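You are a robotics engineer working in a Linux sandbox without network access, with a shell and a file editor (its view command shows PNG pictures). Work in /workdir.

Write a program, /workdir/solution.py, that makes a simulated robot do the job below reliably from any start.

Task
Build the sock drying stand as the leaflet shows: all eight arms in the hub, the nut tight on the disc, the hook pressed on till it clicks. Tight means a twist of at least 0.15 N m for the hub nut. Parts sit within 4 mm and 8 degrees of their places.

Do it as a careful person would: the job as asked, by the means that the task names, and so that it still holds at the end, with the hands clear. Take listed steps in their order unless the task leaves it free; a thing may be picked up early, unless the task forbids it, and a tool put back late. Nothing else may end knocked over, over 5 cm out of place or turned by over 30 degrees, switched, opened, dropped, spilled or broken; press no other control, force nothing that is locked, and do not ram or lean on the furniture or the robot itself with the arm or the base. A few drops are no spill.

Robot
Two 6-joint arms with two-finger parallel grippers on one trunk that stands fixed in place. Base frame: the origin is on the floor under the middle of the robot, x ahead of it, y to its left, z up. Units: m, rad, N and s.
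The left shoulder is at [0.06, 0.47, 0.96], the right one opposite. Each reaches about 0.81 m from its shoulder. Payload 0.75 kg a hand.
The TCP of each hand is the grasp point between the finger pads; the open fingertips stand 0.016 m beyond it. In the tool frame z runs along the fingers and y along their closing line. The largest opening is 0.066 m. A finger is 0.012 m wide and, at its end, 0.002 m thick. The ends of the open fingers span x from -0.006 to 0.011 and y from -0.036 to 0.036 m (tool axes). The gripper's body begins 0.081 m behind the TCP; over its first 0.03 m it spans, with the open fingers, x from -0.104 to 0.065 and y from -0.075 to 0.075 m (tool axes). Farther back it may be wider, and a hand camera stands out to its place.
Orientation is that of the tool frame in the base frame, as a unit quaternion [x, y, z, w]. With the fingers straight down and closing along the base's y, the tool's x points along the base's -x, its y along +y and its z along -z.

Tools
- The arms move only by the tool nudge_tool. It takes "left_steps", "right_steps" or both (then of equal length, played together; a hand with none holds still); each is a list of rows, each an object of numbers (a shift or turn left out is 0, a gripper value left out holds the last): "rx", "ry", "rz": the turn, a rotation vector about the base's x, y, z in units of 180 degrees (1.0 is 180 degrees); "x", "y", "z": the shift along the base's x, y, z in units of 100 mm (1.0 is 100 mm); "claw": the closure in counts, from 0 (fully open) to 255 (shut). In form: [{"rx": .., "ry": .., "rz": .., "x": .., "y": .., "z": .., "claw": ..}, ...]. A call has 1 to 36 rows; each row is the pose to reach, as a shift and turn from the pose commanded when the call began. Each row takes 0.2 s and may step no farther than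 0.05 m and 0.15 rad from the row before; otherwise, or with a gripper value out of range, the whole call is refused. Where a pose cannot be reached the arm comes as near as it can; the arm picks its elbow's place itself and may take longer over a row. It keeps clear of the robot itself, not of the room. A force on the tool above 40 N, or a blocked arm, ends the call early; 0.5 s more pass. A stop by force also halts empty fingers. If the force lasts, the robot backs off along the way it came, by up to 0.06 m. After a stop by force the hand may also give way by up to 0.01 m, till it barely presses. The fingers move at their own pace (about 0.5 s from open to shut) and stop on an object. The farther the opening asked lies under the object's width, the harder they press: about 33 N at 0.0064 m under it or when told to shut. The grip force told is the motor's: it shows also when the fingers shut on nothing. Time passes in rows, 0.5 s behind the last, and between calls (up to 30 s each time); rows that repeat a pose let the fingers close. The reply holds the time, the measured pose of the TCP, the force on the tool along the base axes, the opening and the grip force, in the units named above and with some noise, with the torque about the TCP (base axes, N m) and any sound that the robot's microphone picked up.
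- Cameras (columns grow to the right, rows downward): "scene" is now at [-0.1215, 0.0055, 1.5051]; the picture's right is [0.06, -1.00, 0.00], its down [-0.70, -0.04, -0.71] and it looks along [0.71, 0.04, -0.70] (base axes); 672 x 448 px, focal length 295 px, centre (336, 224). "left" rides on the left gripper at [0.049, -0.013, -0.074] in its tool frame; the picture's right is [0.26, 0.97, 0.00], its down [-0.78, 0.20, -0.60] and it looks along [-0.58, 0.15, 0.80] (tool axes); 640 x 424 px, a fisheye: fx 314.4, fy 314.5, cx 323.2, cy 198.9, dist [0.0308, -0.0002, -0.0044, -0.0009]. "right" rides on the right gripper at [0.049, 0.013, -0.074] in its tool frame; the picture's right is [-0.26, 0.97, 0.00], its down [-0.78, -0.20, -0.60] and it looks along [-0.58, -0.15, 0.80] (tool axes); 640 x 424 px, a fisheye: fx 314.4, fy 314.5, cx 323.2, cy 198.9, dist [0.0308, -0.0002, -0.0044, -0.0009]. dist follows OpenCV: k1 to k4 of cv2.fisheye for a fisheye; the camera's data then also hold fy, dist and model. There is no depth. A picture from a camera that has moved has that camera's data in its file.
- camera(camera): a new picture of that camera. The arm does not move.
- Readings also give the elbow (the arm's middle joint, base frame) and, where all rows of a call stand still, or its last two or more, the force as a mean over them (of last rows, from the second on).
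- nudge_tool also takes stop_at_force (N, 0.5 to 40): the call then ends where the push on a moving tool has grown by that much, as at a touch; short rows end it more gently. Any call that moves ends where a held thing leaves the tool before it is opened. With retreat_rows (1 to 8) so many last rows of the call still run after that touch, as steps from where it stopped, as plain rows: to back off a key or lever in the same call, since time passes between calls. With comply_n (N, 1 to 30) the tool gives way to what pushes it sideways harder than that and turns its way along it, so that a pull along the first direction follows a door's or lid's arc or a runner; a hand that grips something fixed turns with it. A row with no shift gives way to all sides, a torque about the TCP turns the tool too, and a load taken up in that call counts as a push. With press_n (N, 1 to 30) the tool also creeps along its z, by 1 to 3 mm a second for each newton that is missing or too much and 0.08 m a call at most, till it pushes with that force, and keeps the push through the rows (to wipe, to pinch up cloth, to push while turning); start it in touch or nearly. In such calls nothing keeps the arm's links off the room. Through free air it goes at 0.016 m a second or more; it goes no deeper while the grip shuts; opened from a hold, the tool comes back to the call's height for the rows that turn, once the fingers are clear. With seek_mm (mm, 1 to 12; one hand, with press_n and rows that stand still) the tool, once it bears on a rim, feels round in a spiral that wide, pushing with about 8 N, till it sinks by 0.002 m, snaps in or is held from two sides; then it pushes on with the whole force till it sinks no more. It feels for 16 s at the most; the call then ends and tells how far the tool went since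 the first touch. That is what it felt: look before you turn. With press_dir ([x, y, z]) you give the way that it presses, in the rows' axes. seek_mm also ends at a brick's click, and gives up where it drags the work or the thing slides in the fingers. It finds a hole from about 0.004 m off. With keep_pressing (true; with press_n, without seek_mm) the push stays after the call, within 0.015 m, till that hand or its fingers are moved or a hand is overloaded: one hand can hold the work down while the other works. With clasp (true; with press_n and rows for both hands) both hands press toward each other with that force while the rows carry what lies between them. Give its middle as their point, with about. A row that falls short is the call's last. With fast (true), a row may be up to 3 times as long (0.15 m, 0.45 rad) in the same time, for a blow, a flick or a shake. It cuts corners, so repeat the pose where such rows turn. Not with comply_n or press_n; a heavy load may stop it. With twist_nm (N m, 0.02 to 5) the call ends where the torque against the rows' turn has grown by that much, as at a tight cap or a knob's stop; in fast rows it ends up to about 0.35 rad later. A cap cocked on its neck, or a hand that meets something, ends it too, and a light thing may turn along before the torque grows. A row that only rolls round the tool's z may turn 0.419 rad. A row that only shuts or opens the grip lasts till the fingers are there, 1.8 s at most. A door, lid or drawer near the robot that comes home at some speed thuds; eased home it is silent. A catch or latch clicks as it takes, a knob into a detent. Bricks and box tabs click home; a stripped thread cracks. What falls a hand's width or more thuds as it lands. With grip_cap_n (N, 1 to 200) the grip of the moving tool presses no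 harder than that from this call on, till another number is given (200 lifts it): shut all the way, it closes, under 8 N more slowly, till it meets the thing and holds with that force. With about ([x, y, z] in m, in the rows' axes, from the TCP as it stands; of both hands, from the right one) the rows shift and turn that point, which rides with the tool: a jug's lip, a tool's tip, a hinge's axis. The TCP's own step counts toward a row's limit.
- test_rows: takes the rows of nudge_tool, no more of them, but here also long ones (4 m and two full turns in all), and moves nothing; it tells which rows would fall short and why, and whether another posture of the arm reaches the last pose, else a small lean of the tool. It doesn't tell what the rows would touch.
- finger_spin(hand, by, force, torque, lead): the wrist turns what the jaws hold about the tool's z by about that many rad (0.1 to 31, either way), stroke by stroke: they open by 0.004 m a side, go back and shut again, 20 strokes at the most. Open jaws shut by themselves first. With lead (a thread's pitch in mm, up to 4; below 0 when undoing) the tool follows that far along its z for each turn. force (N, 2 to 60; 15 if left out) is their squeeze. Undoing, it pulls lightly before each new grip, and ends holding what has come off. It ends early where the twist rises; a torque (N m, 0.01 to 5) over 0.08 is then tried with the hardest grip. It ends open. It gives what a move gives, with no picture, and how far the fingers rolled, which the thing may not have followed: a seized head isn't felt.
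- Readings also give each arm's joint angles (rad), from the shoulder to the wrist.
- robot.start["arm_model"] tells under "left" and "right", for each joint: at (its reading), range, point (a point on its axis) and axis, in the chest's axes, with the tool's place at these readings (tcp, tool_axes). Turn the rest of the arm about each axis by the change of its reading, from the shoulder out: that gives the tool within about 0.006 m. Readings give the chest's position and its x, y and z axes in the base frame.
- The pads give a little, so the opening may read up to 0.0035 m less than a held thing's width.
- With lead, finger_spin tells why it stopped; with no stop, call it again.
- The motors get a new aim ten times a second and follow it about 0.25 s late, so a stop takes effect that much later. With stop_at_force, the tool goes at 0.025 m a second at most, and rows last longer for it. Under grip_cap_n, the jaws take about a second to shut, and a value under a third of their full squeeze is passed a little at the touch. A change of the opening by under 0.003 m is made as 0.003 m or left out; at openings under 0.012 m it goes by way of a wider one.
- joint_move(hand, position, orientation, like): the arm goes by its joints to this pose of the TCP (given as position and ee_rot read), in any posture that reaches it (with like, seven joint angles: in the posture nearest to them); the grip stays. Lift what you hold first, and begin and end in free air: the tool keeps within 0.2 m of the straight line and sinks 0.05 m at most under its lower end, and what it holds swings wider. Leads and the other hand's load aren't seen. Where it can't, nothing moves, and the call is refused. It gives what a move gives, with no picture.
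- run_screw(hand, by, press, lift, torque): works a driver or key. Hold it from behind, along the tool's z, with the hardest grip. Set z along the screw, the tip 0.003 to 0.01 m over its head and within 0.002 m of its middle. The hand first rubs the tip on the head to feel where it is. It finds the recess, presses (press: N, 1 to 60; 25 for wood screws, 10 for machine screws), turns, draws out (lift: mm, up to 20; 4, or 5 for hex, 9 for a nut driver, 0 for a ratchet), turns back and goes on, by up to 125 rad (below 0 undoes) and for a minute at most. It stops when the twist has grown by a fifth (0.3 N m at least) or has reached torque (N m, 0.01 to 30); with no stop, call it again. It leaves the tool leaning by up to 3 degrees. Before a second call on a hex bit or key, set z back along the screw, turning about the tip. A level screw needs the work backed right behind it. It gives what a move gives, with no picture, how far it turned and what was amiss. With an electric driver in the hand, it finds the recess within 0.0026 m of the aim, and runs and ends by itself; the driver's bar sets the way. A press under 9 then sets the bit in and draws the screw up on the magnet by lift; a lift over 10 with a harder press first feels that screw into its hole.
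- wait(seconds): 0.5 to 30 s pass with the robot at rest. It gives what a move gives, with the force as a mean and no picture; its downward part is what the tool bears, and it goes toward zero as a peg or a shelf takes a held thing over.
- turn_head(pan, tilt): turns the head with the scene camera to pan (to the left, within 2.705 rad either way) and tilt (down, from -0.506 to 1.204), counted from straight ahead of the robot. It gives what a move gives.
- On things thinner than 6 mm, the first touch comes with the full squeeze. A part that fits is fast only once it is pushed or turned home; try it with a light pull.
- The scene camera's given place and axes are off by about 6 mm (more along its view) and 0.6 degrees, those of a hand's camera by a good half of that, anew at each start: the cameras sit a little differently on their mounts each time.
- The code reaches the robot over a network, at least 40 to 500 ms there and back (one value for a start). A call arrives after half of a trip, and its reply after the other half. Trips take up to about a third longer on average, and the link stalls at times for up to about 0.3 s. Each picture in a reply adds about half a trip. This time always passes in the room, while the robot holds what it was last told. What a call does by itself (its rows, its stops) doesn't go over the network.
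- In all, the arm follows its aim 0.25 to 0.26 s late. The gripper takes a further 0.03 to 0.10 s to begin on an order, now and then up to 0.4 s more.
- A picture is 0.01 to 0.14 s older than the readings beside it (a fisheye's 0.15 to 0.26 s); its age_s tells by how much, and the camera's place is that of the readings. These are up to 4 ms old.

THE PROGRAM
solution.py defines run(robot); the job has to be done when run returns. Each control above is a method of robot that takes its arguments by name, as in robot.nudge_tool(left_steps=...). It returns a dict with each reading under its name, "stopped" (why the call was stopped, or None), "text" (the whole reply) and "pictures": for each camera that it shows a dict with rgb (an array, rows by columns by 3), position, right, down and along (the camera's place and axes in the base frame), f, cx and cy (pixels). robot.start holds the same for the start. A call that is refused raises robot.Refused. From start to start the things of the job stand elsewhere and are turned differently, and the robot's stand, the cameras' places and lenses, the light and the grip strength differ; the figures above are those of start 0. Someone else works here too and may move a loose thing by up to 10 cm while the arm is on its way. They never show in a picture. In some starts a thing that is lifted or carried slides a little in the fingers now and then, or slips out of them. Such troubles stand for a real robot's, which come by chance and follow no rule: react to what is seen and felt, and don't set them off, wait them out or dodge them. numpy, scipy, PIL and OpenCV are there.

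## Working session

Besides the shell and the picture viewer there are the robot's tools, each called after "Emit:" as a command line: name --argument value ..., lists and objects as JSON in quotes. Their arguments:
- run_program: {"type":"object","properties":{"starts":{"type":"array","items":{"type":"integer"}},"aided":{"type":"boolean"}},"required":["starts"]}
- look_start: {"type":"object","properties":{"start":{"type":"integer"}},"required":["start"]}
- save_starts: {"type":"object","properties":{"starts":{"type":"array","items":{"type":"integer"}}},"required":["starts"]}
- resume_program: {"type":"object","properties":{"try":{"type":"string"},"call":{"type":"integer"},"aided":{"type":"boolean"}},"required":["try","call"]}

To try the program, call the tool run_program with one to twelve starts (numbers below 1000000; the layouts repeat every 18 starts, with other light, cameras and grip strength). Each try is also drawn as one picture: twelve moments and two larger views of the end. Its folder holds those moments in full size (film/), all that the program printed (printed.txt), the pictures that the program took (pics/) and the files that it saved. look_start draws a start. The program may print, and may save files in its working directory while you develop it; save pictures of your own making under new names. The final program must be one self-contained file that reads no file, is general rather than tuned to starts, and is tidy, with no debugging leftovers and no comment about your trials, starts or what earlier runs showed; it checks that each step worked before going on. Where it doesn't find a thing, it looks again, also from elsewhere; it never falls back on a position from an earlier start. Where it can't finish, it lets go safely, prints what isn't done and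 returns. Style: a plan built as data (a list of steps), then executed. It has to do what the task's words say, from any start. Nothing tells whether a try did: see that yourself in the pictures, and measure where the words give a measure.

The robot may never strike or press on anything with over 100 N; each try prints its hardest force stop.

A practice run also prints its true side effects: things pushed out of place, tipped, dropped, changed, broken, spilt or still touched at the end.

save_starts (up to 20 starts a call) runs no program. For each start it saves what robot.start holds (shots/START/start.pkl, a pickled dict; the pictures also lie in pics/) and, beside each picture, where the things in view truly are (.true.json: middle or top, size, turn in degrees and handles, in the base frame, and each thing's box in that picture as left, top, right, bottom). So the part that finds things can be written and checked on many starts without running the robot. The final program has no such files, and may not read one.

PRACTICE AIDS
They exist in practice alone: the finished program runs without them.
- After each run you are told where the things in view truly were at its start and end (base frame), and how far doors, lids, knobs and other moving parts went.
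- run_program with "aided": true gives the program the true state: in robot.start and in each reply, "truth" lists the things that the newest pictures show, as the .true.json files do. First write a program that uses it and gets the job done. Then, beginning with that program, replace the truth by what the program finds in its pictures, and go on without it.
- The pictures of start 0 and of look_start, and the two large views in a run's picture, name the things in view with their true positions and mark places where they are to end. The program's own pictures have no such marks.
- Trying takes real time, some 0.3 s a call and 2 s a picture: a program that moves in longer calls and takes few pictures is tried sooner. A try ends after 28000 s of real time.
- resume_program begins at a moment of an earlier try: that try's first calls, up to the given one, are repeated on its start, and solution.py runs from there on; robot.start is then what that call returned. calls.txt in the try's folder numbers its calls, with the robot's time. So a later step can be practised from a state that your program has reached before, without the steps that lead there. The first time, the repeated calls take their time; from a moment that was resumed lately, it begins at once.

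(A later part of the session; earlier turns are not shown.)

```bash
cd /workdir && cat src/70_building* src/90_plan*
```

```text
# ---------------------------------------------------------------- building the stand

@dataclasses.dataclass(eq=False)
class Joint:
    """How a part goes onto the stand.

    Its seats are the poses in the base at which it comes to rest, all equally good. Its tip meets the base depth
    above a seat. The other hand watches from one of the elevations (degrees)."""
    part: Kind
    base: Kind
    seats: list
    depth: float
    force: float
    elevations: tuple = (10, 20, 0, 30)
    tip: tuple = (0, 0, 0)


def turned(T, count):
    return [T @ turn("z", 2 * np.pi * k / count) for k in range(count)]


def turn_doubt(thing):
    """How far a look may change the turn of a part on the stand. The pole's is not to be told from the side."""
    return 0.005 if thing.kind is POLE else 0.05


POLE_IN_FOOT = Joint(POLE, FOOT, turned(shift(z=0.016), 4), 0.045, 22, (35, 25, 45, 15))
HUB_ON_POLE = Joint(HUB, POLE, turned(shift(z=0.112), 4), 0.038, 22, (0, -10, 10, -20, 20))
POCKETS = [turn("z", angle * DEG) @ shift(0.0194, 0, 0.0614) for angle in (135, 225, 45, 315, 180, 90, 270, 0)]
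ARM_IN_HUB = [Joint(PEG_ARM, HUB, [pocket], 0.017, 12, (20, 30, 10, 40), (0, 0, -0.017)) for pocket in POCKETS]
DISC_ON_HUB = Joint(DISC, HUB, turned(shift(z=0.076), 24), 0.021, 6)
NUT_ON_STUD = Joint(NUT, DISC, turned(shift(z=0.0166), 24), 0.004, 3)
HOOK_ON_PIN = Joint(HOOK, NUT, turned(shift(z=0.0206), 24), 0.0076, 4)
PRESSING_GRIPS = (grips((0, 0, 20), 6, (0, 180), range(-20, 21, 5), 15, lambda lean: (lean / 30) ** 2, (-3, 0, 3))
                  + [dataclasses.replace(grip, cost=grip.cost + 2) for grip in GRIPS[HOOK] if grip.pose[2, 2] < -0.6])
EASY_REACH = 0.525
HOVER = 0.018
PITCH = 1.25 * MM
TIGHT = 0.26


class Builder(Handler):
    """Puts the stand together."""

    def working_spot(self):
        """Where to slide the foot next: into easy reach of the arm at the rack, and as near as can be to the other."""
        bench, foot, rack = self.bench, self.bench.the(FOOT), self.bench.the(RACK)
        here = foot.pose[:3, 3]
        spots = np.vstack([here, self.free_spots(foot, 0.083, overhang=0.035)[0]])
        way = here + np.linspace(0, 1, 12)[:, None, None] * (spots - here)
        near = self.nearer_arm(rack.middle)
        own, other = (np.linalg.norm((spots - arm.shoulder[:3, 3])[:, :2], axis=1) for arm in (near, self.other(near)))
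        cost = (8 * np.maximum(own - EASY_REACH, 0) + np.maximum(other - EASY_REACH, 0)
                + 4 * np.maximum(0.08 - bench.inset(spots), 0) + 2 * np.maximum(0.3 - spots[:, 0], 0)
                + 0.15 * np.linalg.norm(spots - here, axis=1))
        for thing in bench.things:
            if thing is not foot and thing.pose is not None and not self.carrier(thing):
                gaps = footprint_gap(thing.kind.shape, thing.pose, way)
                wanted = 0.11 if thing.kind in (RACK, BOARD, PEG_ARM) else 0.21
                cost += 2 * np.maximum(wanted - gaps[-1], 0) + 10 * (gaps.min(0) < min(0.083, gaps[0, 0] - MM))
        return spots[cost.argmin()] if cost.min() < cost[0] - 0.09 else None

    def place_foot(self):
        """Slides the foot, which is too heavy to lift, to where the arms can work on it."""
        foot = self.bench.the(FOOT)
        for _ in range(6):
            if foot.pose is None:
                self.seek(foot)
            spot = self.working_spot()
            dbg('foot from', fmt(foot.pose[:3, 3] * 1e3), 'to', spot, [np.linalg.norm((foot.middle - a.shoulder[:3, 3])[:2]).round(3) for a in self.arms])
            if spot is None:
                foot.holder = FOOT
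                return
            self.recover(empty_handed=True)
            way = spot - foot.pose[:3, 3]
            outward = spot - self.nearer_arm(self.bench.the(RACK).middle).shoulder[:3, 3]
            twist = wrapped(heading(outward) + np.pi / 8 - heading(foot.pose[:3, 0]), np.pi / 4)
            choices = [dataclasses.replace(grip, cost=2 - 2 * (unit(way) @ (foot.pose @ grip.pose)[:3, 1]) ** 2)
                       for grip in GRIPS[FOOT]]
            sites = [self.site(foot, [T], 0, choices) for T in (foot.pose, nudged(foot.pose, np.r_[way, twist * UP]))]
            carry = best_carry(*sites)
            if not carry:
                raise Failure("no grip suits the foot")
            arm, grip = self.arms[carry[1]], choices[carry[2]]
            self.grasp(arm, foot, grip)
            way = spot - foot.pose[:3, 3]
            self.drag(arm, way * min(1, 0.13 / (1 + grip.cost) / np.linalg.norm(way)), twist)
            self.let_go(arm)
            foot.pose = shift(*foot.pose[:2, 3], self.bench.height) @ turn("z", heading(foot.pose[:3, 0]))
            if not self.inspect(foot, [9 * MM, 9 * MM, MM, 0.004, 0.004, 0.15], arm):
                foot.lose()
        raise Failure("the foot does not slide to its place")

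    @staticmethod
    def drag(arm, way, twist):
        """Draws the held thing along the table, with as much pull as it takes."""
        start, whole, pull = arm.tool(), np.r_[way[:2], 0, twist * UP], 12.0
        for _ in range(25):
            here = arm.tool()[:3, 3]
            left = (start[:3, 3] + whole[:3] - here) * [1, 1, 0]
            if np.linalg.norm(left) < 0.01 or left @ way < 0 or pull > 30:
                return
            stride = min(0.035, 0.8 * np.linalg.norm(left))
            T = nudged(start, whole * np.clip(1 - (np.linalg.norm(left) - stride) / np.linalg.norm(way), 0, 1))
            T[:2, 3] = (here + stride * unit(left))[:2]
            arm.glide(T, 0.09, pull * unit(left))
            lag = stride - (arm.tool()[:3, 3] - here) @ unit(left)
            dbg('   drag', '%.1f' % pull, fmt(left * 1e3), 'lag %.1f' % (lag * 1e3), fmt(between(T, arm.tool()) * 1e3), arm.reading('ft_force'), arm.opening())
            pull += np.clip(300 * lag, -4, 4) + 1.4 * (lag > 0.8 * stride)

    def seek(self, thing):
        """A part that was last seen on the stand may have moved with it, so then the stand is sought first."""
        foot = self.bench.the(FOOT)
        stand = [(part.kind.shape, part.pose) for part in self.bench.things if part.fitted]
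        if not thing.fitted and thing.last_pose is not None and clearance([(thing.kind.shape, thing.last_pose)], stand) < 0.01:
            place = inverse(foot.pose) @ thing.last_pose
            super().seek(foot)
            thing.pose = foot.pose @ place
            if self.inspect(thing, [2 * MM, 2 * MM, 4 * MM, 0.04, 0.04, turn_doubt(thing)], elevations=(20, 30, 45)):
                return
            thing.lose()
        super().seek(thing)

    def see_joint(self, arm, joint, watched, doubt=1.0):
        """Finds the held part and the part that is to take it, from the carrying hand's view and the other hand's."""
        views = [self.rig.look(arm.side), *watched]
        for view in views:
            view.stray = 2 * MM if view in watched else 0.2 * MM
        for view, stray in zip(views, self.see_hold(arm, views).strays):
            view.pose, view.stray = pose(-stray) @ view.pose, 0.3 * MM
        base = self.bench.the(joint.base)
        mouth = pose(apply(base.pose @ joint.seats[0], np.add(joint.tip, joint.depth * UP)))
        spread = doubt * np.array([1.8 * MM, 1.8 * MM, 1.4 * MM, 0.008, 0.008, turn_doubt(base)])
        if not self.bench.refit(base, views, spread, mouth):
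            self.seek(base)
            raise Failure(f"the {base.kind.name} is not where it was")

    def see_socket(self, arm):
        """Shows the other hand the hub from below: its top does not tell how the square socket is turned."""
        helper, pole = self.other(arm), self.bench.the(POLE)
        spot = pole.middle + 0.21 * UP + 0.12 * unit((arm.shoulder[:3, 3] - pole.middle) * [1, 1, 0])
        poses = turned(pose(spot), 24)
        self.park(helper)
        self.travel(arm, poses[self.best_place(arm, poses, 0)] @ inverse(arm.hold))
        if self.watch(helper, spot, (-35, -28, -20)):
            view, held = self.rig.look(helper.side), arm.tool() @ arm.hold
            whole = fit(HUB.shape, held, [3 * MM] * 3 + [0.05, 0.05, 0.01], [view])
            socket = max((fit(HUB_SOCKET, T, [0.3 * MM] * 3 + [0.005, 0.005, 0.08], [view], (), T, 1)
                          for T in turned(whole.pose, 48)[:12]), key=lambda found: found.merit)
            twist = wrapped(heading((inverse(held) @ socket.pose)[:3, 0]), np.pi / 2)
            dbg('   socket', 'm %.2f %.2f' % (whole.merit, socket.merit), '%.1f' % (twist / DEG))
            if socket.merit > FOUND - 0.1 and abs(twist) > 3 * DEG:
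                arm.hold = arm.hold @ turn("z", twist)

    def watch_seat(self, arm, joint, seat, across):
        """Has the other hand look at a seat, if it can across a direction. Returns its view in a list, if there is one."""
        T, helper = self.bench.the(joint.base).pose @ seat, self.other(arm)
        lowest = arm.bodies(arm.reach(T @ inverse(arm.hold)), jaw_gap(arm.opening()))
        found = self.watch(helper, apply(T, joint.tip) + joint.depth * UP, joint.elevations, keep_from=lowest, across=across)
        return [self.rig.look(helper.side)] if found else []

    def line_up(self, arm, joint):
        """Brings the held part just over a seat. Returns that seat, and the other hand if that watches.

        An arm hides little from the hand that carries it; the other parts are watched from two sides."""
        def hover(gap):
            return base.pose @ seat @ shift(z=joint.depth + gap) @ inverse(arm.hold)

        base = self.bench.the(joint.base)
        seat = joint.seats[self.best_place(arm, [base.pose @ seat for seat in joint.seats], joint.depth + HOVER)]
        self.park(self.other(arm))
        self.travel(arm, hover(HOVER))
        watched = self.watch_seat(arm, joint, seat, (base.pose @ seat)[:3, 0] * (joint.part is PEG_ARM))
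        self.see_joint(arm, joint, watched)
        arm.glide(hover(0.009), 0.05)
        arm.settle(hover(0.005), (1.5 * MM, 2 * MM, 0.02), apply(arm.hold, joint.tip), 3)
        watched = [self.rig.look(view.camera) for view in watched]
        if watched and joint.part is not PEG_ARM:
            watched += self.watch_seat(arm, joint, seat, 2 * unit((base.middle - watched[0].pose[:3, 3]) * [1, 1, 0]))
        self.see_joint(arm, joint, watched, 0.35 * max(len(watched), 1))
        arm.settle(hover(0.002), (0.5 * MM, 1.2 * MM, 0.015), apply(arm.hold, joint.tip), 4)
        return seat, self.other(arm) if watched else None

    @staticmethod
    def feel_in(arm, joint, home):
        """Lowers the part and, while it stands on the rim, slides it about under a light push. Tells whether it sank."""
        def place():
            return between(rim, arm.tool() @ tip)

        tip = pose(apply(arm.hold, joint.tip))
        rim = pose((home @ tip)[:3, 3] + joint.depth * UP, arm.tool()[:3, :3])
        aim, push, slides, top = np.zeros(6), 0.0, 0, -0.6 * MM
        while slides < 16:
            height = place()[2]
            aim[2] = height - (MM if push else 3 * MM)
            arm.hop(*arm.aims([arm.reach(nudged(rim, aim) @ inverse(tip))], -push * UP))
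            dbg('      feel', fmt(1e3 * aim[:2]), '|', fmt(1e3 * place()), arm.reading('ft_force'))
            if place()[2] < top - min(3 * MM, 0.5 * joint.depth):
                return True
            if place()[2] > height - 0.8 * MM:
                slides, push, top = slides + 1, 2.0, max(top, min(place()[2], 0.5 * MM))
                aim = np.sqrt(slides) * np.r_[MM * np.cos(2.4 * slides), MM * np.sin(2.4 * slides), 0, 0, 0,
                                              0.014 * (-1) ** slides * (len(joint.seats) < 8)]
            elif push:
                aim[:2] = place()[:2]
        return False

    @staticmethod
    def push_home(arm, joint, home):
        """Guides the part down, and pushes and rocks it where it sticks. Tells how far it stays over its seat."""
        def height():
            return arm.tool()[2, 3] - home[2, 3]

        push, stuck = 1.0, 0
        while height() > (2 * MM if stuck else 0.5 * MM) and stuck < 5:
            before = height()
            rock = min(stuck, 2) * MM * np.array([np.cos(2.4 * stuck), np.sin(2.4 * stuck)])
            arm.press(shift(*rock, max(before - (0.004 if stuck else 0.015), -MM)) @ home, push, 0.04)
            dbg('      push', push, fmt(1e3 * between(home, arm.tool())), arm.reading('ft_force'))
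            if before - height() < 1.5 * MM:
                push, stuck = push + joint.force / 4, stuck + 1
        return height()

    def order_pockets(self):
        """Counts the hub's pockets so that the one toward the rack is filled last."""
        hub = self.bench.the(HUB)
        toward = heading(apply(inverse(hub.pose), self.bench.the(RACK).middle))
        hub.pose = hub.pose @ turn("z", toward - wrapped(toward, np.pi / 4))

    def part_for(self, joint):
        """The part for a joint. Of the arms: one near the stand that leaves a handy arm for each later pocket.

        An arm of the rack is not handy once one of the hub hangs over it."""
        base = self.bench.the(joint.base)
        parts = [thing for thing in self.bench.things if thing.kind is joint.part and not thing.fitted]
        for thing in [base] + parts:
            if thing.pose is None:
                self.seek(thing)
        at_hand = [thing for thing in parts if thing.holder is None]
        if at_hand or len(parts) == 1:
            return (at_hand + parts)[0]
        liking = np.array([grip.cost for grip in GRIPS[joint.part]])[:, None]
        sources = [self.source(thing).costs + liking for thing in parts]
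        lifted = [(PEG_ARM.shape, shift(z=pull_out(thing)) @ thing.pose) for thing in parts]
        mounted, costs = [(PEG_ARM.shape, base.pose @ pocket) for pocket in POCKETS], []
        for k in range(ARM_IN_HUB.index(joint), len(POCKETS)):
            end = self.site(parts[0], [base.pose @ POCKETS[k]], joint.depth + HOVER).costs
            costs.append(np.array([min(np.min(source + end), 9) + 3 * (clearance([body], mounted[:k]) < 0.025)
                                   for source, body in zip(sources, lifted)]))
        costs[0] += [2 * np.linalg.norm(thing.middle - base.middle) for thing in parts]
        return parts[linear_sum_assignment(costs)[1][0]]

    def insert(self, thing, joint):
        """Fetches the part, sets it into a seat and lets it go. Then it looks how the part sits."""
        base = self.bench.the(joint.base)
        if joint.base is FOOT:
            self.place_foot()
        arm = self.carrier(thing) or self.fetch(thing, [base.pose @ seat for seat in joint.seats], joint.depth + HOVER)
        if joint.part is HUB:
            self.see_socket(arm)
        seat, helper = self.line_up(arm, joint)
        home = base.pose @ seat @ inverse(arm.hold)
        if not self.feel_in(arm, joint, home):
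            if joint.part is HUB:
                arm.hold = arm.hold @ turn("z", np.pi / 4)
            raise Failure(f"the {joint.part.name} does not find its way in")
        if self.push_home(arm, joint, home) > max(joint.depth / 2, 4 * MM):
            raise Failure(f"the {joint.part.name} sticks")
        self.let_go(arm)
        self.see_seat(thing, base, (arm, helper))

    def see_seat(self, thing, base, hands):
        """Finds a part that has been let go, and the one under it."""
        views = [self.rig.look(hand.side) for hand in hands if hand]
        self.bench.refit(base, views, [1.5 * MM] * 3 + [0.006, 0.006, 0.6 * turn_doubt(base)])
        snug = [1.5 * MM] * 3 + [0.03, 0.03, 0.6 * turn_doubt(thing)]
        loose = [2 * MM, 2 * MM, 8 * MM, 0.08, 0.08, 1.6 * turn_doubt(thing)]
        if not self.bench.refit(thing, views, snug, thing.pose, wider=loose):
            thing.lose()
            self.seek(thing)

    def sits(self, thing, joint):
        """Tells whether the part, as last seen, rests in a seat."""
        T = inverse(self.bench.the(joint.base).pose @ joint.seats[0]) @ thing.pose
        dbg('   sits', fmt(1e3 * between(np.eye(4), T))) if abs(T[2, 3]) < 0.05 else 0
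        return (not self.carrier(thing) and np.linalg.norm(T[:2, 3]) < 5 * MM and T[2, 3] < 3 * MM
                and angle_between(T[:3, 2], UP) < 9 * DEG)

    def mount(self, joint, fasten=None):
        thing = self.part_for(joint)
        if not self.sits(thing, joint):
            self.insert(thing, joint)
        if not self.sits(thing, joint):
            raise Failure(f"the {joint.part.name} does not sit right")
        if fasten:
            fasten(self, thing)
        if joint.part is PEG_ARM:
            thing.pose = self.bench.the(joint.base).pose @ joint.seats[0]
        thing.holder, self.rig.sounds, self.looked_from = FOOT, "", []

    def wrench_grip(self, nut):
        """The arm and the grip, from as straight above as can be, that leave the wrist half a turn to go."""
        options = []
        for arm, lean in itertools.product(self.arms, range(0, 19, 2)):
            azimuth = heading(nut.middle - arm.shoulder[:3, 3])
            roll = wrapped(azimuth - heading(nut.pose[:3, 0]), np.pi / 4) - np.pi / 2
            T = pose(apply(nut.pose, 0.01 * UP)) @ attitude(azimuth, lean * DEG, roll) @ shift(z=-0.01)
            cost = arm.strain(np.array([T, T @ shift(z=-STAND_OFF)])).max() + (lean / 6) ** 2
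            options.append((cost, arm, inverse(nut.pose) @ T))
        _, arm, T = min(options, key=lambda option: option[0])
        return arm, Grip(T, 0.029, 0, T)

    def tighten(self, nut):
        """Runs the nut down by half turns of the wrist, till the twist stays at TIGHT beyond the wrist's friction.

        The open fingers go back a little higher, so that they do not scrape on the disc."""
        def roll(aim, sixteenths):
            arm.hop(aim + sixteenths * np.pi / 16 * np.eye(6)[5])
            return -arm.reading("wrist_torque") @ arm.tool()[:3, 2]

        def over(T):
            return arm.aims([arm.reach(shift(z=4 * MM) @ T)])

        def gap():
            return nut.pose[2, 3] - disc.pose[2, 3] - 0.0096

        def gripping():
            return abs(arm.opening() - grip.width) < 5 * MM

        disc, (arm, grip) = self.bench.the(DISC), self.wrench_grip(nut)
        start = self.approach(arm, nut, grip)
        friction, twists, tight = np.median([roll(arm.aim, 1) for _ in range(3)]), [0.0], False
        for _ in range(20):
            arm.hop(*over(start))
            arm.settle(start, (0.8 * MM, 1.2 * MM, 0.02), 0.01 * UP, 4)
            if np.linalg.norm(between(arm.tool(), start)[:3]) > 6 * MM:
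                break
            arm.grip(0)
            aim, rolled = arm.aim + arm.flex(arm.joints(), -2 * UP * (gap() > 3 * MM)), 0
            while rolled < 16 and gripping() and not tight:
                runs_freely = len(twists) > 1 and twists[-1] < 0.4 * TIGHT
                rolled = min(rolled + (1 if not runs_freely else 2 if gap() < MM else 4), 16)
                twists.append(roll(aim, rolled) - friction)
                tight = min(twists[-2:]) >= TIGHT and gripping()
                dbg('      roll', rolled, '%.2f' % twists[-1], fmt(1e3 * between(start, arm.tool())[:3]), arm.opening(), arm.reading('ft_force'))
            dbg('   stroke', _, rolled, '%.2f %.2f' % (friction, twists[-1]), arm.opening())
            sunk = shift(z=-np.clip(gap(), 0, PITCH * rolled / 32))
            start, nut.pose = sunk @ start, sunk @ nut.pose @ turn("z", -rolled * np.pi / 16)
            if tight or not gripping():
                break
            arm.play([arm.aim] + over(arm.tool()), opening=0.044)
        self.let_go(arm, grip.width)
        self.watch(arm, nut.pose[:3, 3], (15, 25, 35, 45))
        self.see_seat(nut, disc, [arm])
        dbg('   gap %.1f' % (1e3 * gap()))
        if not tight or abs(gap()) > 2 * MM:
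            raise Failure("the nut is not tight on the disc")
        print(f"The nut is on the disc, with a twist of about {min(twists[-2:]):.2f} N m.")

    def press_on(self, hook):
        """Takes the hook from above, if it can with the fingertips on its sleeve, and bears down harder till it clicks."""
        def clicked():
            since_it_came_off = self.rig.sounds.split("pop")[-1]
            return "snap" in since_it_came_off or "click" in since_it_came_off

        if clicked():
            return
        site = self.site(hook, [hook.pose], 0, PRESSING_GRIPS)
        carry = best_carry(site, site)
        if not carry:
            raise Failure("no grip suits the hook")
        arm = self.arms[carry[1]]
        self.grasp(arm, hook, site.choices[carry[2]])
        q = arm.joints()
        for push in range(6, 48, 3):
            arm.play(arm.aims([q], -push * UP))
            dbg('   press', push, fmt(1e3 * between(arm.tool(q), arm.tool())), arm.reading('ft_force'))
            if clicked() or arm.reading("ft_force")[2] > 36:
                break
        arm.relax()
        self.let_go(arm)
        if not clicked():
            raise Failure("the hook has not clicked")


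# ---------------------------------------------------------------- the plan

PLAN = [
    ("find the parts", Builder.get_bearings),
    ("place the foot", Builder.place_foot),
    ("pole into the foot", Builder.mount, POLE_IN_FOOT),
    ("hub onto the pole", Builder.mount, HUB_ON_POLE),
    ("order the pockets", Builder.order_pockets),
    *((f"arm {number} into the hub", Builder.mount, joint) for number, joint in enumerate(ARM_IN_HUB, 1)),
    ("disc onto the hub", Builder.mount, DISC_ON_HUB),
    ("nut tight on the disc", Builder.mount, NUT_ON_STUD, Builder.tighten),
    ("hook pressed on till it clicks", Builder.mount, HOOK_ON_PIN, Builder.press_on),
]
LAST_STEP = ("hands clear", Builder.clear_hands)
TRIES = 12


def carry_out(builder, name, action, *arguments):
    """Does a step, and does it anew where it fails. Tells whether it got done."""
    dbg('STEP', name)
    for failures in range(TRIES):
        try:
            if failures:
                builder.recover(empty_handed=failures % 3 == 0)
            action(builder, *arguments)
            dbg(mark(''.join(name.split()[:1 + name.startswith('arm')])) or '')
            return True
        except Exception as failure:
            dbg('CRASH', traceback.format_exc()) if not isinstance(failure, Failure) else 0
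            print(f"Trouble with '{name}': {failure}.")
            dbg(mark(f'fail{len(LOG)}') or '')
    return False


def run(robot):
    builder = Builder(robot)
    undone = list(itertools.dropwhile(lambda step: carry_out(builder, *step), PLAN))
    if not carry_out(builder, *LAST_STEP):
        undone.append(LAST_STEP)
    print("Not done: " + "; ".join(step[0] for step in undone) if undone else "The stand is built.")
```

```bash
cd /workdir && cat src/18_parts.py src/40_search.py src/55_bench.py
```

```text
# ---------------------------------------------------------------- the things of the job

@dataclasses.dataclass(eq=False)
class Kind:
    """A kind of thing: its shape, how many turns about its z look alike (0: all), and how it may lie."""
    name: str
    shape: Shape
    sides: int
    tilts: tuple = (0,)
    teal: bool = False

    def rests(self):
        """Its poses at rest on the plane z = 0, with its middle over the origin."""
        turned = [turn("x", tilt * DEG) @ pose(-self.shape.ball[0]) for tilt in self.tilts]
        return [shift(z=-apply(T, self.shape.cloud)[:, 2].min()) @ T for T in turned]


def square(half, z):
    return rectangle(-half, half, -half, half, z)


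def around(shape, count):
    return joined(shape.at(turn("z", 2 * np.pi * k / count)) for k in range(count))


def cone(radius0, z0, radius1, z1):
    return Shape([np.vstack([circle(radius0, z0, 20), circle(radius1, z1, 20)]) * MM]) + loop(circle(radius1, z1))


def plate(corners, half_width):
    """A flat piece in the plane y = 0, from its corners (x, z)."""
    return prism(*(np.insert(np.array(corners, float), 1, y, 1) for y in (-half_width, half_width)))


def lobes(z):
    return circle(1, z, 32) * np.c_[np.tile([[15.4], [14.9], [14.4], [14.9]], (8, 2)), np.ones(32)]


def peg(x):
    return plate([(x - 4.2, -48), (x + 4.2, -48), (x + 7.6, -6), (x - 7.6, -6)], 3.9)


BOW = [[15 * np.cos(a), 0, 42 + 15 * np.sin(a)] for a in np.linspace(-43, 188, 13) * DEG]
BAR = plate([(-4.9, 0), (126.5, 3.4), (126.5, 13.6), (-4.9, 13.6)], 3.95) + block(-4.4, 4.4, -3.3, 3.3, -17, 0)
KNOB = (Shape([np.vstack([circle(15, 5.5, 8), circle(15, 14.3, 8), circle(11, 16, 8)]) * MM])
        + loop(lobes(5.5)) + loop(lobes(14.3)) + line([[0, 0, 5.5], [0, 0, 14.3]], 15.1))
HUB_SOCKET = Shape([np.vstack([square(8, 1), square(8, 2)]) * MM]) + loop(square(8.1, 0))

FOOT = Kind("foot", drum(75.3, 0, 9.5) + cone(75.3, 9.5, 71.4, 16) + drum(20, 16, 61) + loop(square(8.05, 61)), 4)
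POLE = Kind("pole", prism(square(6.3, 0), square(7.9, 2.5)) + block(-7.9, 7.9, -7.9, 7.9, 2.5, 147.5)
            + prism(square(7.9, 147.5), square(6.3, 150)), 4, (0, 90))
HUB = Kind("hub", drum(19, 0, 38) + drum(29, 38, 61.4) + drum(11, 61.4, 75) + drum(3.8, 75, 96.3) + HUB_SOCKET
           + around(loop(rectangle(14.75, 24.05, -3.7, 3.7, 61.4)), 8), 4, (0, 76, 90))
PEG_ARM = Kind("arm", BAR + peg(56) + peg(114.3), 1, (90, -90), teal=True)
DISC = Kind("disc", drum(26.9, 0.3, 9.6) + loop(circle(4.5, 0.3)) + loop(circle(4.5, 9.6)), 0)
NUT = Kind("nut", KNOB.at(turn("z", np.pi / 8)) + drum(9.4, 0.3, 5.5) + loop(circle(4.2, 0.3))
           + drum(10.9, 16, 18.8) + drum(3.3, 18.8, 28.2), 8, (0, 90, 135), teal=True)
HOOK = Kind("hook", Shape(drum(9, 0, 17).hulls) + line([[0, 0, 0.5], [0, 0, 16]], 9, 1) + loop(circle(8.9, 0))
            + loop(circle(3.9, 0)) + wire(np.array([[0, 0, 18], [0, 0, 25]] + BOW), 2.88), 1, (98, -98, 0))
RACK = Kind("arm board", block(-90, 90, -140, 140, 0, 6) + block(-77.5, -53.5, -138, 138, 6, 62)
            + block(14, 24, -139, 139, 6, 62), 1)
BOARD = Kind("hub board", block(-85, 85, -125, 125, 0, 8) + drum(18, 8, 28).at(shift(0.045, 0.09))
             + drum(3, 8, 16).at(shift(-0.045, -0.085)), 1)
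LEAFLET = Kind("leaflet", plate([(-96, 0), (45, 265), (47, 0)], 210), 1)

RACK_SLOTS = [shift(-0.0653, 0.036 * (k - 3.5), 0.062) for k in range(8)]
END_FOR_END = shift(z=0.15) @ turn("x", np.pi)
CUP = shift(0.045, 0.09, 0.008)
WEDGED_IN_CUP = [CUP @ shift(z=0.013) @ turn("z", k * np.pi / 2) @ turn("x", 13 * DEG) for k in range(4)]


# ---------------------------------------------------------------- searching the table

CELL, LAYER = 3 * MM, 6 * MM
WORK_AREA = np.array([[0.15, -0.72], [0.93, 0.66]])
PAIRS = np.triu_indices(3)


def screened(view, screens, step=8):
    """Which pixels show nothing of the table, since they lie outside the lens or on one of the screens."""
    rows, columns = view.rgb.shape[:2]
    pixels = np.stack(np.meshgrid(np.arange(columns // step), np.arange(rows // step)), -1) * step + (step - 1) / 2
    far = apply(view.pose, 2 * view.rays(pixels)).reshape(-1, 3)
    blind = hidden(far, view.pose[:3, 3], screens, 3 * MM).reshape(pixels.shape[:2]) | ~view.shows(pixels)
    return cv2.resize(blind.astype(np.float32), (columns, rows)) > 0.2


def edge_directions(view):
    """A picture at half size of which directions in space the edges allow, and of where it shows the room."""
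    x, y = (1e-4 * slope.astype(np.float32) for slope in view.slopes)
    xx, xy, yy = (cv2.GaussianBlur((a * b).mean(2), (0, 0), 1.3)[::2, ::2] for a, b in ((x, x), (x, y), (y, y)))
    clear = ~screened(view, view.screens)[::2, ::2]
    strength = clear * np.hypot(xx - yy, 2 * xy) / (xx + yy + FAINT ** 2)
    angle = np.arctan2(2 * xy, xx - yy) / 2
    pixels = 2.0 * np.stack(np.meshgrid(*map(np.arange, xx.shape[::-1])), -1)
    ray = view.rays(pixels) @ view.pose[:3, :3].T
    across = unit(view.rays(pixels + np.stack([np.cos(angle), np.sin(angle)], -1)) @ view.pose[:3, :3].T - ray)
    along = np.cross(ray, across)
    i, j = PAIRS
    tensor = strength[..., None] * (along[..., i] * along[..., j] - across[..., i] * across[..., j])
    return tensor[..., :3].astype(np.float32), np.dstack([tensor[..., 3:], clear]).astype(np.float32)


def template(shape, count=70):
    """Some of the edge samples that are seen from above: points and directions."""
    samples = []
    for eye in circle(0.2, 0.33, 5) + shape.ball[0]:
        points = outline(shape.edges, eye)
        samples.append(np.c_[points, shape.edges[:, 3:6]][~shape.blocks(points, eye, -0.15 * MM)])
    samples = np.vstack(samples)
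    return np.random.default_rng(0).permutation(samples[samples[:, 2] < 0.16])[:count]


class Relief:
    """The edges that the views agree on, in level layers over an area."""

    def __init__(self, views, area=WORK_AREA):
        self.views, self.origin = views, area[0]
        self.size = np.ceil((area[1] - area[0]) / CELL / 4).astype(int) * 4
        self.pictures = [edge_directions(view) for view in views]
        self.layers, self.explained = {}, np.zeros((0, 3))

    def overlays(self, z):
        """For each view: the pixel of each cell at this height, and how well the view resolves it."""
        x, y = ((np.arange(-1, n // 4 + 1) * 4 + 1.5) * CELL + start for n, start in zip(self.size, self.origin))
        points = np.stack(np.broadcast_arrays(x[:, None], y, z), -1)
        for view in self.views:
            distance = np.linalg.norm(points - view.pose[:3, 3], axis=2)
            coarse = np.dstack([view.project(points), np.minimum(0.3 / distance, 1) ** 2]).astype(np.float32)
            fine = cv2.resize(coarse, None, fx=4, fy=4)[4:-4, 4:-4]
            yield fine[..., :2].copy(), fine[..., 2:]

    def layer(self, number):
        if number not in self.layers:
            total = 0
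            for halves, (pixels, weight) in zip(self.pictures, self.overlays(number * LAYER)):
                total += weight * np.dstack([cv2.remap(half, pixels / 2, None, cv2.INTER_LINEAR) for half in halves])
            self.layers[number] = total[..., :6] / (total[..., 6:] + 0.08)
            self.erase(number, self.explained)
        return self.layers[number]

    def erase(self, number, points):
        marks = np.zeros(self.size + 2, np.uint8)
        cells = (points[np.abs(points[:, 2] - number * LAYER) < 2.5 * LAYER, :2] - self.origin) / CELL
        marks[tuple(np.clip(np.rint(cells).astype(int) + 1, 0, self.size + 1).T)] = 1
        self.layers[number][cv2.dilate(marks[1:-1, 1:-1], np.ones((5, 5), np.uint8)) > 0] *= 0.2

    def explain(self, shape, T):
        """Takes out the edges of a thing that has been found."""
        points = apply(T, shape.edges[:, :3])
        self.explained = np.vstack([self.explained, points])
        for number in self.layers:
            self.erase(number, points)

    def rate(self, samples, T):
        """How well a template at this pose, shifted to each cell, matches the edges."""
        rating = np.zeros(self.size, np.float32)
        cells = np.rint(apply(T, samples[:, :3]) / [CELL, CELL, LAYER]).astype(int)
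        for (i, j, k), direction in zip(cells, samples[:, 3:] @ T[:3, :3].T):
            form = (np.outer(direction, direction) * (2 - np.eye(3)))[PAIRS].astype(np.float32)
            here, there = (tuple(slice(max(0, s * d), max(0, n + s * d)) for d, n in zip((i, j), self.size))
                           for s in (-1, 1))
            rating[here] += self.layer(int(k))[there] @ form
        return rating / len(samples)

    def guesses(self, kind, rest, heights, places=3, each=3):
        """Likely poses of a thing that rests this way at one of these heights: a few at each of a few places."""
        period = 2 * np.pi / (max(kind.sides, 1) if rest[2, 2] > 0.99 else 1)
        turns = int(period * min(kind.shape.ball[1], 0.1) / (6 * MM)) + 2 if kind.sides else 1
        samples, peaks, groups = template(kind.shape.at(rest)), [], []
        for z, yaw in itertools.product(heights, np.arange(turns) * period / turns):
            rating = self.rate(samples, shift(z=z) @ turn("z", yaw))
            for _ in range(places):
                _, best, _, cell = cv2.minMaxLoc(rating)
                peaks.append((best, self.origin + CELL * np.array(cell[::-1]), z, yaw))
                cv2.circle(rating, cell, 8, -1, -1)
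        for _, where, z, yaw in sorted(peaks, key=lambda peak: -peak[0]):
            if len(groups) < places and all(np.linalg.norm(where - centre) >= 0.024 for centre, _ in groups):
                groups.append((where, []))
            for centre, yaws in groups:
                apart = all(abs(wrapped(yaw - other, period)) > period / 5 for other in yaws)
                if np.linalg.norm(where - centre) < 0.024 and len(yaws) < each and apart:
                    yaws.append(yaw)
                    yield shift(*where, z) @ turn("z", yaw) @ rest

    def table_top(self, z, spot):
        """The outline of the table, by the colour that it has around this spot."""
        votes, total = np.zeros(self.size), np.zeros(self.size)
        cells = np.stack(np.meshgrid(*map(np.arange, self.size), indexing="ij"), -1) * CELL + self.origin
        ring = np.abs(np.linalg.norm(cells - spot[:2], axis=2) - 0.13) < 0.04
        for view, (pixels, weight) in zip(self.views, self.overlays(z)):
            colour = np.log(cv2.remap(cv2.blur(view.rgb, (3, 3)), pixels, None, cv2.INTER_LINEAR) + 10.0)
            seen = cv2.remap(1 - screened(view, view.screens).astype(np.uint8), pixels, None, cv2.INTER_NEAREST) > 0
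            if (seen & ring).sum() > 0.3 * ring.sum():
                change = colour - np.median(colour[seen & ring], 0)
                votes += weight[..., 0] * seen * (change.std(2) < 0.07) * (change.mean(2) > -0.45)
                total += weight[..., 0] * seen
        bare = cv2.morphologyEx((votes > 0.6 * total).astype(np.uint8), cv2.MORPH_OPEN, np.ones((7, 7), np.uint8))
        patches = cv2.connectedComponents(bare)[1]
        points = cells[patches == np.bincount(patches[bare > 0]).argmax()]
        return points[ConvexHull(points).vertices]


def best_views(views, point, count=7):
    """The nearest views that show this point."""
    showing = [view for view in views if view.shows(view.project(point), 15)
               and not hidden(point[None], view.pose[:3, 3], view.screens)[0]]
    return sorted(showing, key=lambda view: np.linalg.norm(view.pose[:3, 3] - point))[:count]


def is_teal(rgb):
    red, green, blue = np.moveaxis(rgb, -1, 0).astype(float)
    return (green > 1.16 * red + 5) & (blue > 1.02 * red)


def teal_share(kind, T, views, screens):
    """How much of the thing's first solid looks teal."""
    hull = kind.shape.hulls[0]
    mixes = np.random.default_rng(0).dirichlet(np.full(len(hull), 3 / len(hull)), 40)
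    points, marks = apply(T, mixes @ hull), [np.zeros(1)]
    for view in views:
        pixels = view.project(points)
        seen = view.shows(pixels) & ~hidden(points, view.pose[:3, 3], view.screens + list(screens))
        marks.append(is_teal(view.rgb[tuple(np.rint(pixels[seen]).astype(int).T[::-1])]))
    return np.concatenate(marks).mean()


def evenness(shape, T, views, screens):
    """From 0, where only one side of the shape lies on edges, as it would on any straight line, to 1."""
    weaker, both = 0.0, 1e-9
    for probe in (Probe(shape, T, view, screens, 4) for view in views):
        if probe.count > 5:
            offsets, found = probe.pixels - probe.pixels.mean(0), probe.weight * probe.match(np.zeros(6), 0.8)[0]
            side = offsets @ np.linalg.svd(offsets, full_matrices=False)[2][1] > 0
            weaker, both = weaker + min(found[side].sum(), found[~side].sum()), both + found.sum()
    return 2 * weaker / both


def fallen_arm_guesses(relief, height, others):
    """Likely poses of an arm that lies anyhow: along the longest teal streak that the other things do not explain."""
    steps = [np.arange(0, extent, 4 * MM) for extent in (*relief.size * CELL, 0.23)]
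    points = np.stack(np.meshgrid(*steps), -1).reshape(-1, 3) + [*relief.origin, height + 3 * MM]
    known = [(shape, T, 0) for shape, T in others if shape in (PEG_ARM.shape, NUT.shape)]
    votes = np.zeros(len(points))
    for view in relief.views:
        marks = np.where(is_teal(view.rgb), 1, -0.7) * ~screened(view, view.screens) * ~screened(view, known, 2)
        pixels = view.project(points)
        seen = view.shows(pixels)
        votes[seen] += marks[tuple(np.rint(pixels[seen]).astype(int).T[::-1])]
    points = points[votes > max(1.5, 0.6 * votes.max())]
    if len(points) < 25:
        return []
    streaks = [points[(np.linalg.norm(np.cross(points - a, unit(b - a)), axis=1) < 8 * MM)
                      & (np.linalg.norm(points - (a + b) / 2, axis=1) < 0.08 * (np.linalg.norm(b - a) > 0.02))]
               for a, b in np.random.default_rng(0).choice(points, (300, 2))]
    streak = max(streaks + [points[:3]], key=len)
    middle = streak.mean(0)
    axes = np.linalg.svd(streak - middle, full_matrices=False)[2].T
    poses = [pose(middle, axes * np.linalg.det(axes)) @ turn("z", end) @ turn("x", roll * DEG) @ shift(-along * MM, 0, -7 * MM)
             for end in (0, np.pi) for roll in range(0, 360, 15) for along in range(36, 85, 8)]
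    poses = [T for T in poses if apply(T, PEG_ARM.shape.corners)[:, 2].min() > height - 0.01]
    return ranked(PEG_ARM.shape, poses, best_views(relief.views, middle, 4), [(*body, 0) for body in others])[:8]


def search(kind, relief, heights, others):
    """The best fit of a thing that rests somewhere in the relief, clear of the other things."""
    screens = [(shape, T, -0.5 * MM) for shape, T in others]
    middle, radius = kind.shape.ball
    lean = min(0.1, 0.1 * (0.04 / radius) ** 2)
    spread = [3 * MM] * 3 + [lean, lean, 5 * MM / radius if kind.sides else 0.001]
    best, guesses = Fit(None), itertools.chain(*(relief.guesses(kind, rest, heights) for rest in kind.rests))
    if kind is PEG_ARM:
        spread, guesses = [4 * MM] * 3 + [0.1] * 3, fallen_arm_guesses(relief, heights[0], others)
    for T in guesses:
        if clearance([(kind.shape, T)], others, 0) < -9.5 * MM:
            continue
        views = best_views(relief.views, apply(T, middle))
        found = fit(kind.shape, T, spread, views, screens, tries=3)
        if (found.merit > best.merit and (teal_share(kind, found.pose, views, screens) > 0.5) == kind.teal
                and evenness(kind.shape, found.pose, views, screens) > 0.4):
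            best = found
    return best


def look_alike(kind, T, views, screens):
    """The best fit among the poses that look much like T: slid along the thing's length, or turned about its axis."""
    changes = [np.eye(4)]
    if kind in (PEG_ARM, POLE):
        changes += [pose(np.eye(3)[2 * (kind is POLE)] * slide * MM) for slide in range(-60, 61, 3)]
    if kind.sides > 1:
        changes += [turn("z", angle * DEG) for angle in range(-180 // kind.sides, 180 // kind.sides, 5)]
    likely = ranked(kind.shape, [T @ change for change in changes], views, screens)[:3]
    return max((fit(kind.shape, T, [1.5 * MM] * 3 + [0.04] * 3, views, screens, tries=1) for T in likely),
               key=lambda found: found.merit)


# ---------------------------------------------------------------- what stands where

FOUND, SURE = 0.3, 0.45


@dataclasses.dataclass(eq=False)
class Thing:
    """A thing and its pose, if that is known. Its holder is the foot, the rack or the board that it is stuck in."""
    kind: Kind
    pose: np.ndarray = None
    last_pose: np.ndarray = None
    holder: Kind = None

    @property
    def middle(self):
        return apply(self.pose, self.kind.shape.ball[0])

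    @property
    def fitted(self):
        return self.holder is FOOT

    def lose(self):
        self.last_pose, self.pose, self.holder = self.pose, None, None


class Bench:
    """The table, the things on it, and the robot's own fixed parts."""

    def __init__(self, rig):
        self.rig = rig
        kinds = [FOOT, RACK, BOARD, LEAFLET, POLE, HUB, DISC, NUT, HOOK] + [PEG_ARM] * 8
        self.things = [Thing(kind) for kind in kinds]
        shoulders = [arm.shoulder_read for arm in rig.arms.values()]
        self.heights = shoulders[0][2, 3] - np.arange(0.15, 0.29, LAYER)
        self.height, self.rim, self.table_edge = self.heights[0], None, None
        self.fixed = [(block(-400, 118, -590, 590, -200, -125), np.mean(shoulders, 0))]
        self.fixed += [(drum(88, -125, -35) + drum(60, -35, 35), T) for T in shoulders]

    def the(self, kind):
        return next(thing for thing in self.things if thing.kind is kind)

    def bodies(self, *but):
        """The things whose places are known, other than these and those in the hands."""
        but += tuple(arm.held for arm in self.rig.arms.values())
        return [(thing.kind.shape, thing.pose) for thing in self.things if thing.pose is not None and thing not in but]

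    def screens(self, but=None):
        held = [body for arm in self.rig.arms.values() if arm.held is not but for body in self.load(arm)]
        return [(shape, T, 0.3 * MM) for shape, T in self.bodies(but) + held]

    def load(self, arm, q=None):
        return [(arm.held.kind.shape, arm.tool(q) @ arm.hold)] if arm.held else []

    def room(self, bodies, others, enough=0.03):
        """The least gap from the bodies to the others, the table and the robot's fixed parts."""
        lowest = min(apply(T, shape.corners)[:, 2].min() for shape, T in bodies)
        return clearance(bodies, others + self.fixed, min(enough, lowest - self.height))

    def inset(self, points):
        """How far inside the table's rim the points are."""
        return -np.max(points[..., :2] @ self.rim[:, :2].T + self.rim[:, 2], -1)

    def match(self, thing, at, views, spread, frame=None, wider=None):
        """The best fit of a thing near a pose, within the wider spread if that fits clearly better."""
        screens = self.screens(thing)
        found = fit(thing.kind.shape, at, spread, views, screens, frame)
        if wider is not None:
            farther = fit(thing.kind.shape, at, wider, views, screens, frame, tries=6)
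            dbg('   wider', 'm %.2f s %.0f' % (farther.merit, farther.support), fmt(1e3 * between(at, farther.pose))) if farther.merit > max(0.25, 1.04 * found.merit) else 0
            found = farther if farther.merit > 1.15 * found.merit else found
            if found.merit < FOUND + 0.05 and thing.kind is PEG_ARM:
                slid = look_alike(thing.kind, found.pose, views, screens)
                found = slid if slid.merit > 1.3 * found.merit else found
        dbg('   refit', thing.kind.name, 'm %.2f s %.0f' % (found.merit, found.support), fmt(1e3 * between(at, found.pose)), note(views, thing.kind, found))
        share = teal_share(thing.kind, found.pose, views, screens)
        return found if (share > 0.25 if thing.kind.teal else share < 0.55) else Fit(at)

    def refit(self, thing, views, spread, frame=None, wider=None):
        """Corrects a thing's pose from new views. Returns the fit, or None if the views do not show the thing there."""
        found = self.match(thing, thing.pose, views, spread, frame, wider)
        if found.merit < FOUND:
            return None
        self.move(thing, found.pose)
        return found

    def move(self, thing, T):
        for part in self.group(thing):
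            if part is not thing:
                part.pose = T @ inverse(thing.pose) @ part.pose
        thing.pose = T

    def find(self, thing, relief, least=SURE, heights=None, kind=None):
        """Seeks a thing in its holder, where it was, and wherever it may rest. Tells whether a fit has the least merit."""
        def views_of(T):
            return best_views(relief.views, apply(T, kind.shape.ball[0]))

        if thing.fitted:
            return self.find_stand(relief)
        kind, lost, options = kind or thing.kind, thing.last_pose is not None, []
        snug, loose = [1.5 * MM] * 3 + [0.02] * 3, [3 * MM, 3 * MM, 5 * MM, 0.1, 0.1, 0.05]
        for holder, T in self.holders(thing):
            found = self.match(thing, T, views_of(T), snug)
            if found.merit > (0.55 if lost else FOUND):
                break
            options.append(found)
        else:
            if lost:
                options += [self.match(thing, T, views_of(T), snug, T, loose) for T in self.wedged(thing) + [thing.last_pose]]
            heights = self.height + 8 * MM * np.arange(2 + lost) if heights is None else heights
            options.append(search(kind, relief, heights, self.bodies(*self.group(thing))))
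            holder, found = None, max(options, key=lambda option: option.merit)
            if found.merit > 0.2 and (kind.sides > 1 or kind is PEG_ARM):
                found = max(found, look_alike(kind, found.pose, views_of(found.pose), self.screens(thing)),
                            key=lambda option: option.merit)
            dbg('   search', kind.name, 'm %.2f s %.0f' % (found.merit, found.support), found.pose is not None and fmt(found.pose[:3, 3] * 1e3), '%.2f' % options[-1].merit)
            if found.merit + 0.08 * (kind is NUT) < least:
                return False
        self.move(thing, found.pose)
        thing.holder = holder
        if kind is POLE and lost and (thing.middle - thing.last_pose[:3, 3] + 0.06 * UP) @ thing.pose[:3, 2] < 0:
            thing.pose = thing.pose @ END_FOR_END
        relief.explain(thing.kind.shape, thing.pose)
        return True

    def find_stand(self, relief):
        """Seeks what has been built so far: the foot first, and then how the whole is turned."""
        foot, best = self.the(FOOT), Fit(None)
        whole = joined(part.kind.shape.at(inverse(foot.pose) @ part.pose) for part in self.group(foot))
        screens = [(*body, 0) for body in self.bodies(*self.group(foot))]
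        spread, yaw = [3 * MM, 3 * MM, MM, 0.004, 0.004, 0.03], heading(foot.pose[:3, 0])
        for T in relief.guesses(FOOT, FOOT.rests[0], [self.height], each=1):
            views = best_views(relief.views, T[:3, 3], 4)
            place = pose(fit(FOOT.shape, T, spread, views, screens).pose[:3, 3])
            T = ranked(whole, [place @ turn("z", yaw + angle * DEG) for angle in range(-44, 45, 2)], views, screens)[0]
            best = max(best, fit(whole, T, spread, views, screens, T), key=lambda found: found.merit)
        dbg('   stand', 'm %.2f s %.0f' % (best.merit, best.support), best.pose is not None and fmt(between(foot.pose, best.pose) * 1e3))
        if best.merit > FOUND - 0.05:
            self.move(foot, best.pose)
        return best.merit > FOUND - 0.05

    def group(self, thing):
        """The thing and all that goes with it."""
        return [part for part in self.things if part is thing or part.holder is (FOOT if thing.fitted else thing.kind)]

    def find_near(self, thing, views, spot, least):
        extent = 0.3 if thing.kind is RACK else 0.2
        relief = Relief(best_views(views, spot, 6) or views, np.array([spot[:2] - extent, spot[:2] + extent]))
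        for shape, T in self.bodies(*self.group(thing)) + [(self.table_edge, np.eye(4))]:
            relief.explain(shape, T)
        return self.find(thing, relief, least)

    def wedged(self, thing):
        """The poses in which the pole may stick in the mouth of its cup."""
        board = self.the(BOARD).pose
        return [board @ T for T in WEDGED_IN_CUP] if thing.kind is POLE and board is not None else []

    def holders(self, thing):
        """The free places of the cup or the rack that are made for this thing."""
        holder, places = {POLE: (BOARD, [CUP]), PEG_ARM: (RACK, RACK_SLOTS)}.get(thing.kind, (BOARD, []))
        if self.the(holder).pose is None:
            return []
        taken = [T[:3, 3] for shape, T in self.bodies(thing) if shape is thing.kind.shape]
        places = [self.the(holder).pose @ place for place in places]
        return [(holder, T) for T in places if all(np.linalg.norm(T[:3, 3] - other) > 0.015 for other in taken)]

    def survey(self, views):
        """Finds the table's height and rim, and as many of the things as the views show."""
        relief, foot = Relief(views), self.the(FOOT)
        if not self.find(foot, relief, FOUND + 0.06, self.heights):
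            raise Failure("the foot is not to be seen")
        self.height = foot.pose[2, 3]
        rim = relief.table_top(self.height, foot.middle)
        self.rim, self.table_edge = ConvexHull(rim).equations, loop(np.insert(rim, 2, self.height, 1) / MM)
        relief.explain(self.table_edge, np.eye(4))
        full_rack = Kind("full rack", RACK.shape + joined(PEG_ARM.shape.at(slot) for slot in RACK_SLOTS), 1)
        for kind, looks in ((RACK, full_rack), (BOARD, BOARD), (LEAFLET, LEAFLET)):
            self.find(self.the(kind), relief, FOUND + 0.06, [self.height], looks)
        self.height = np.median([T[2, 3] for _, T in self.bodies(self.the(LEAFLET))])
        for thing in self.things[9:] + self.things[4:9]:
            self.find(thing, relief)
```

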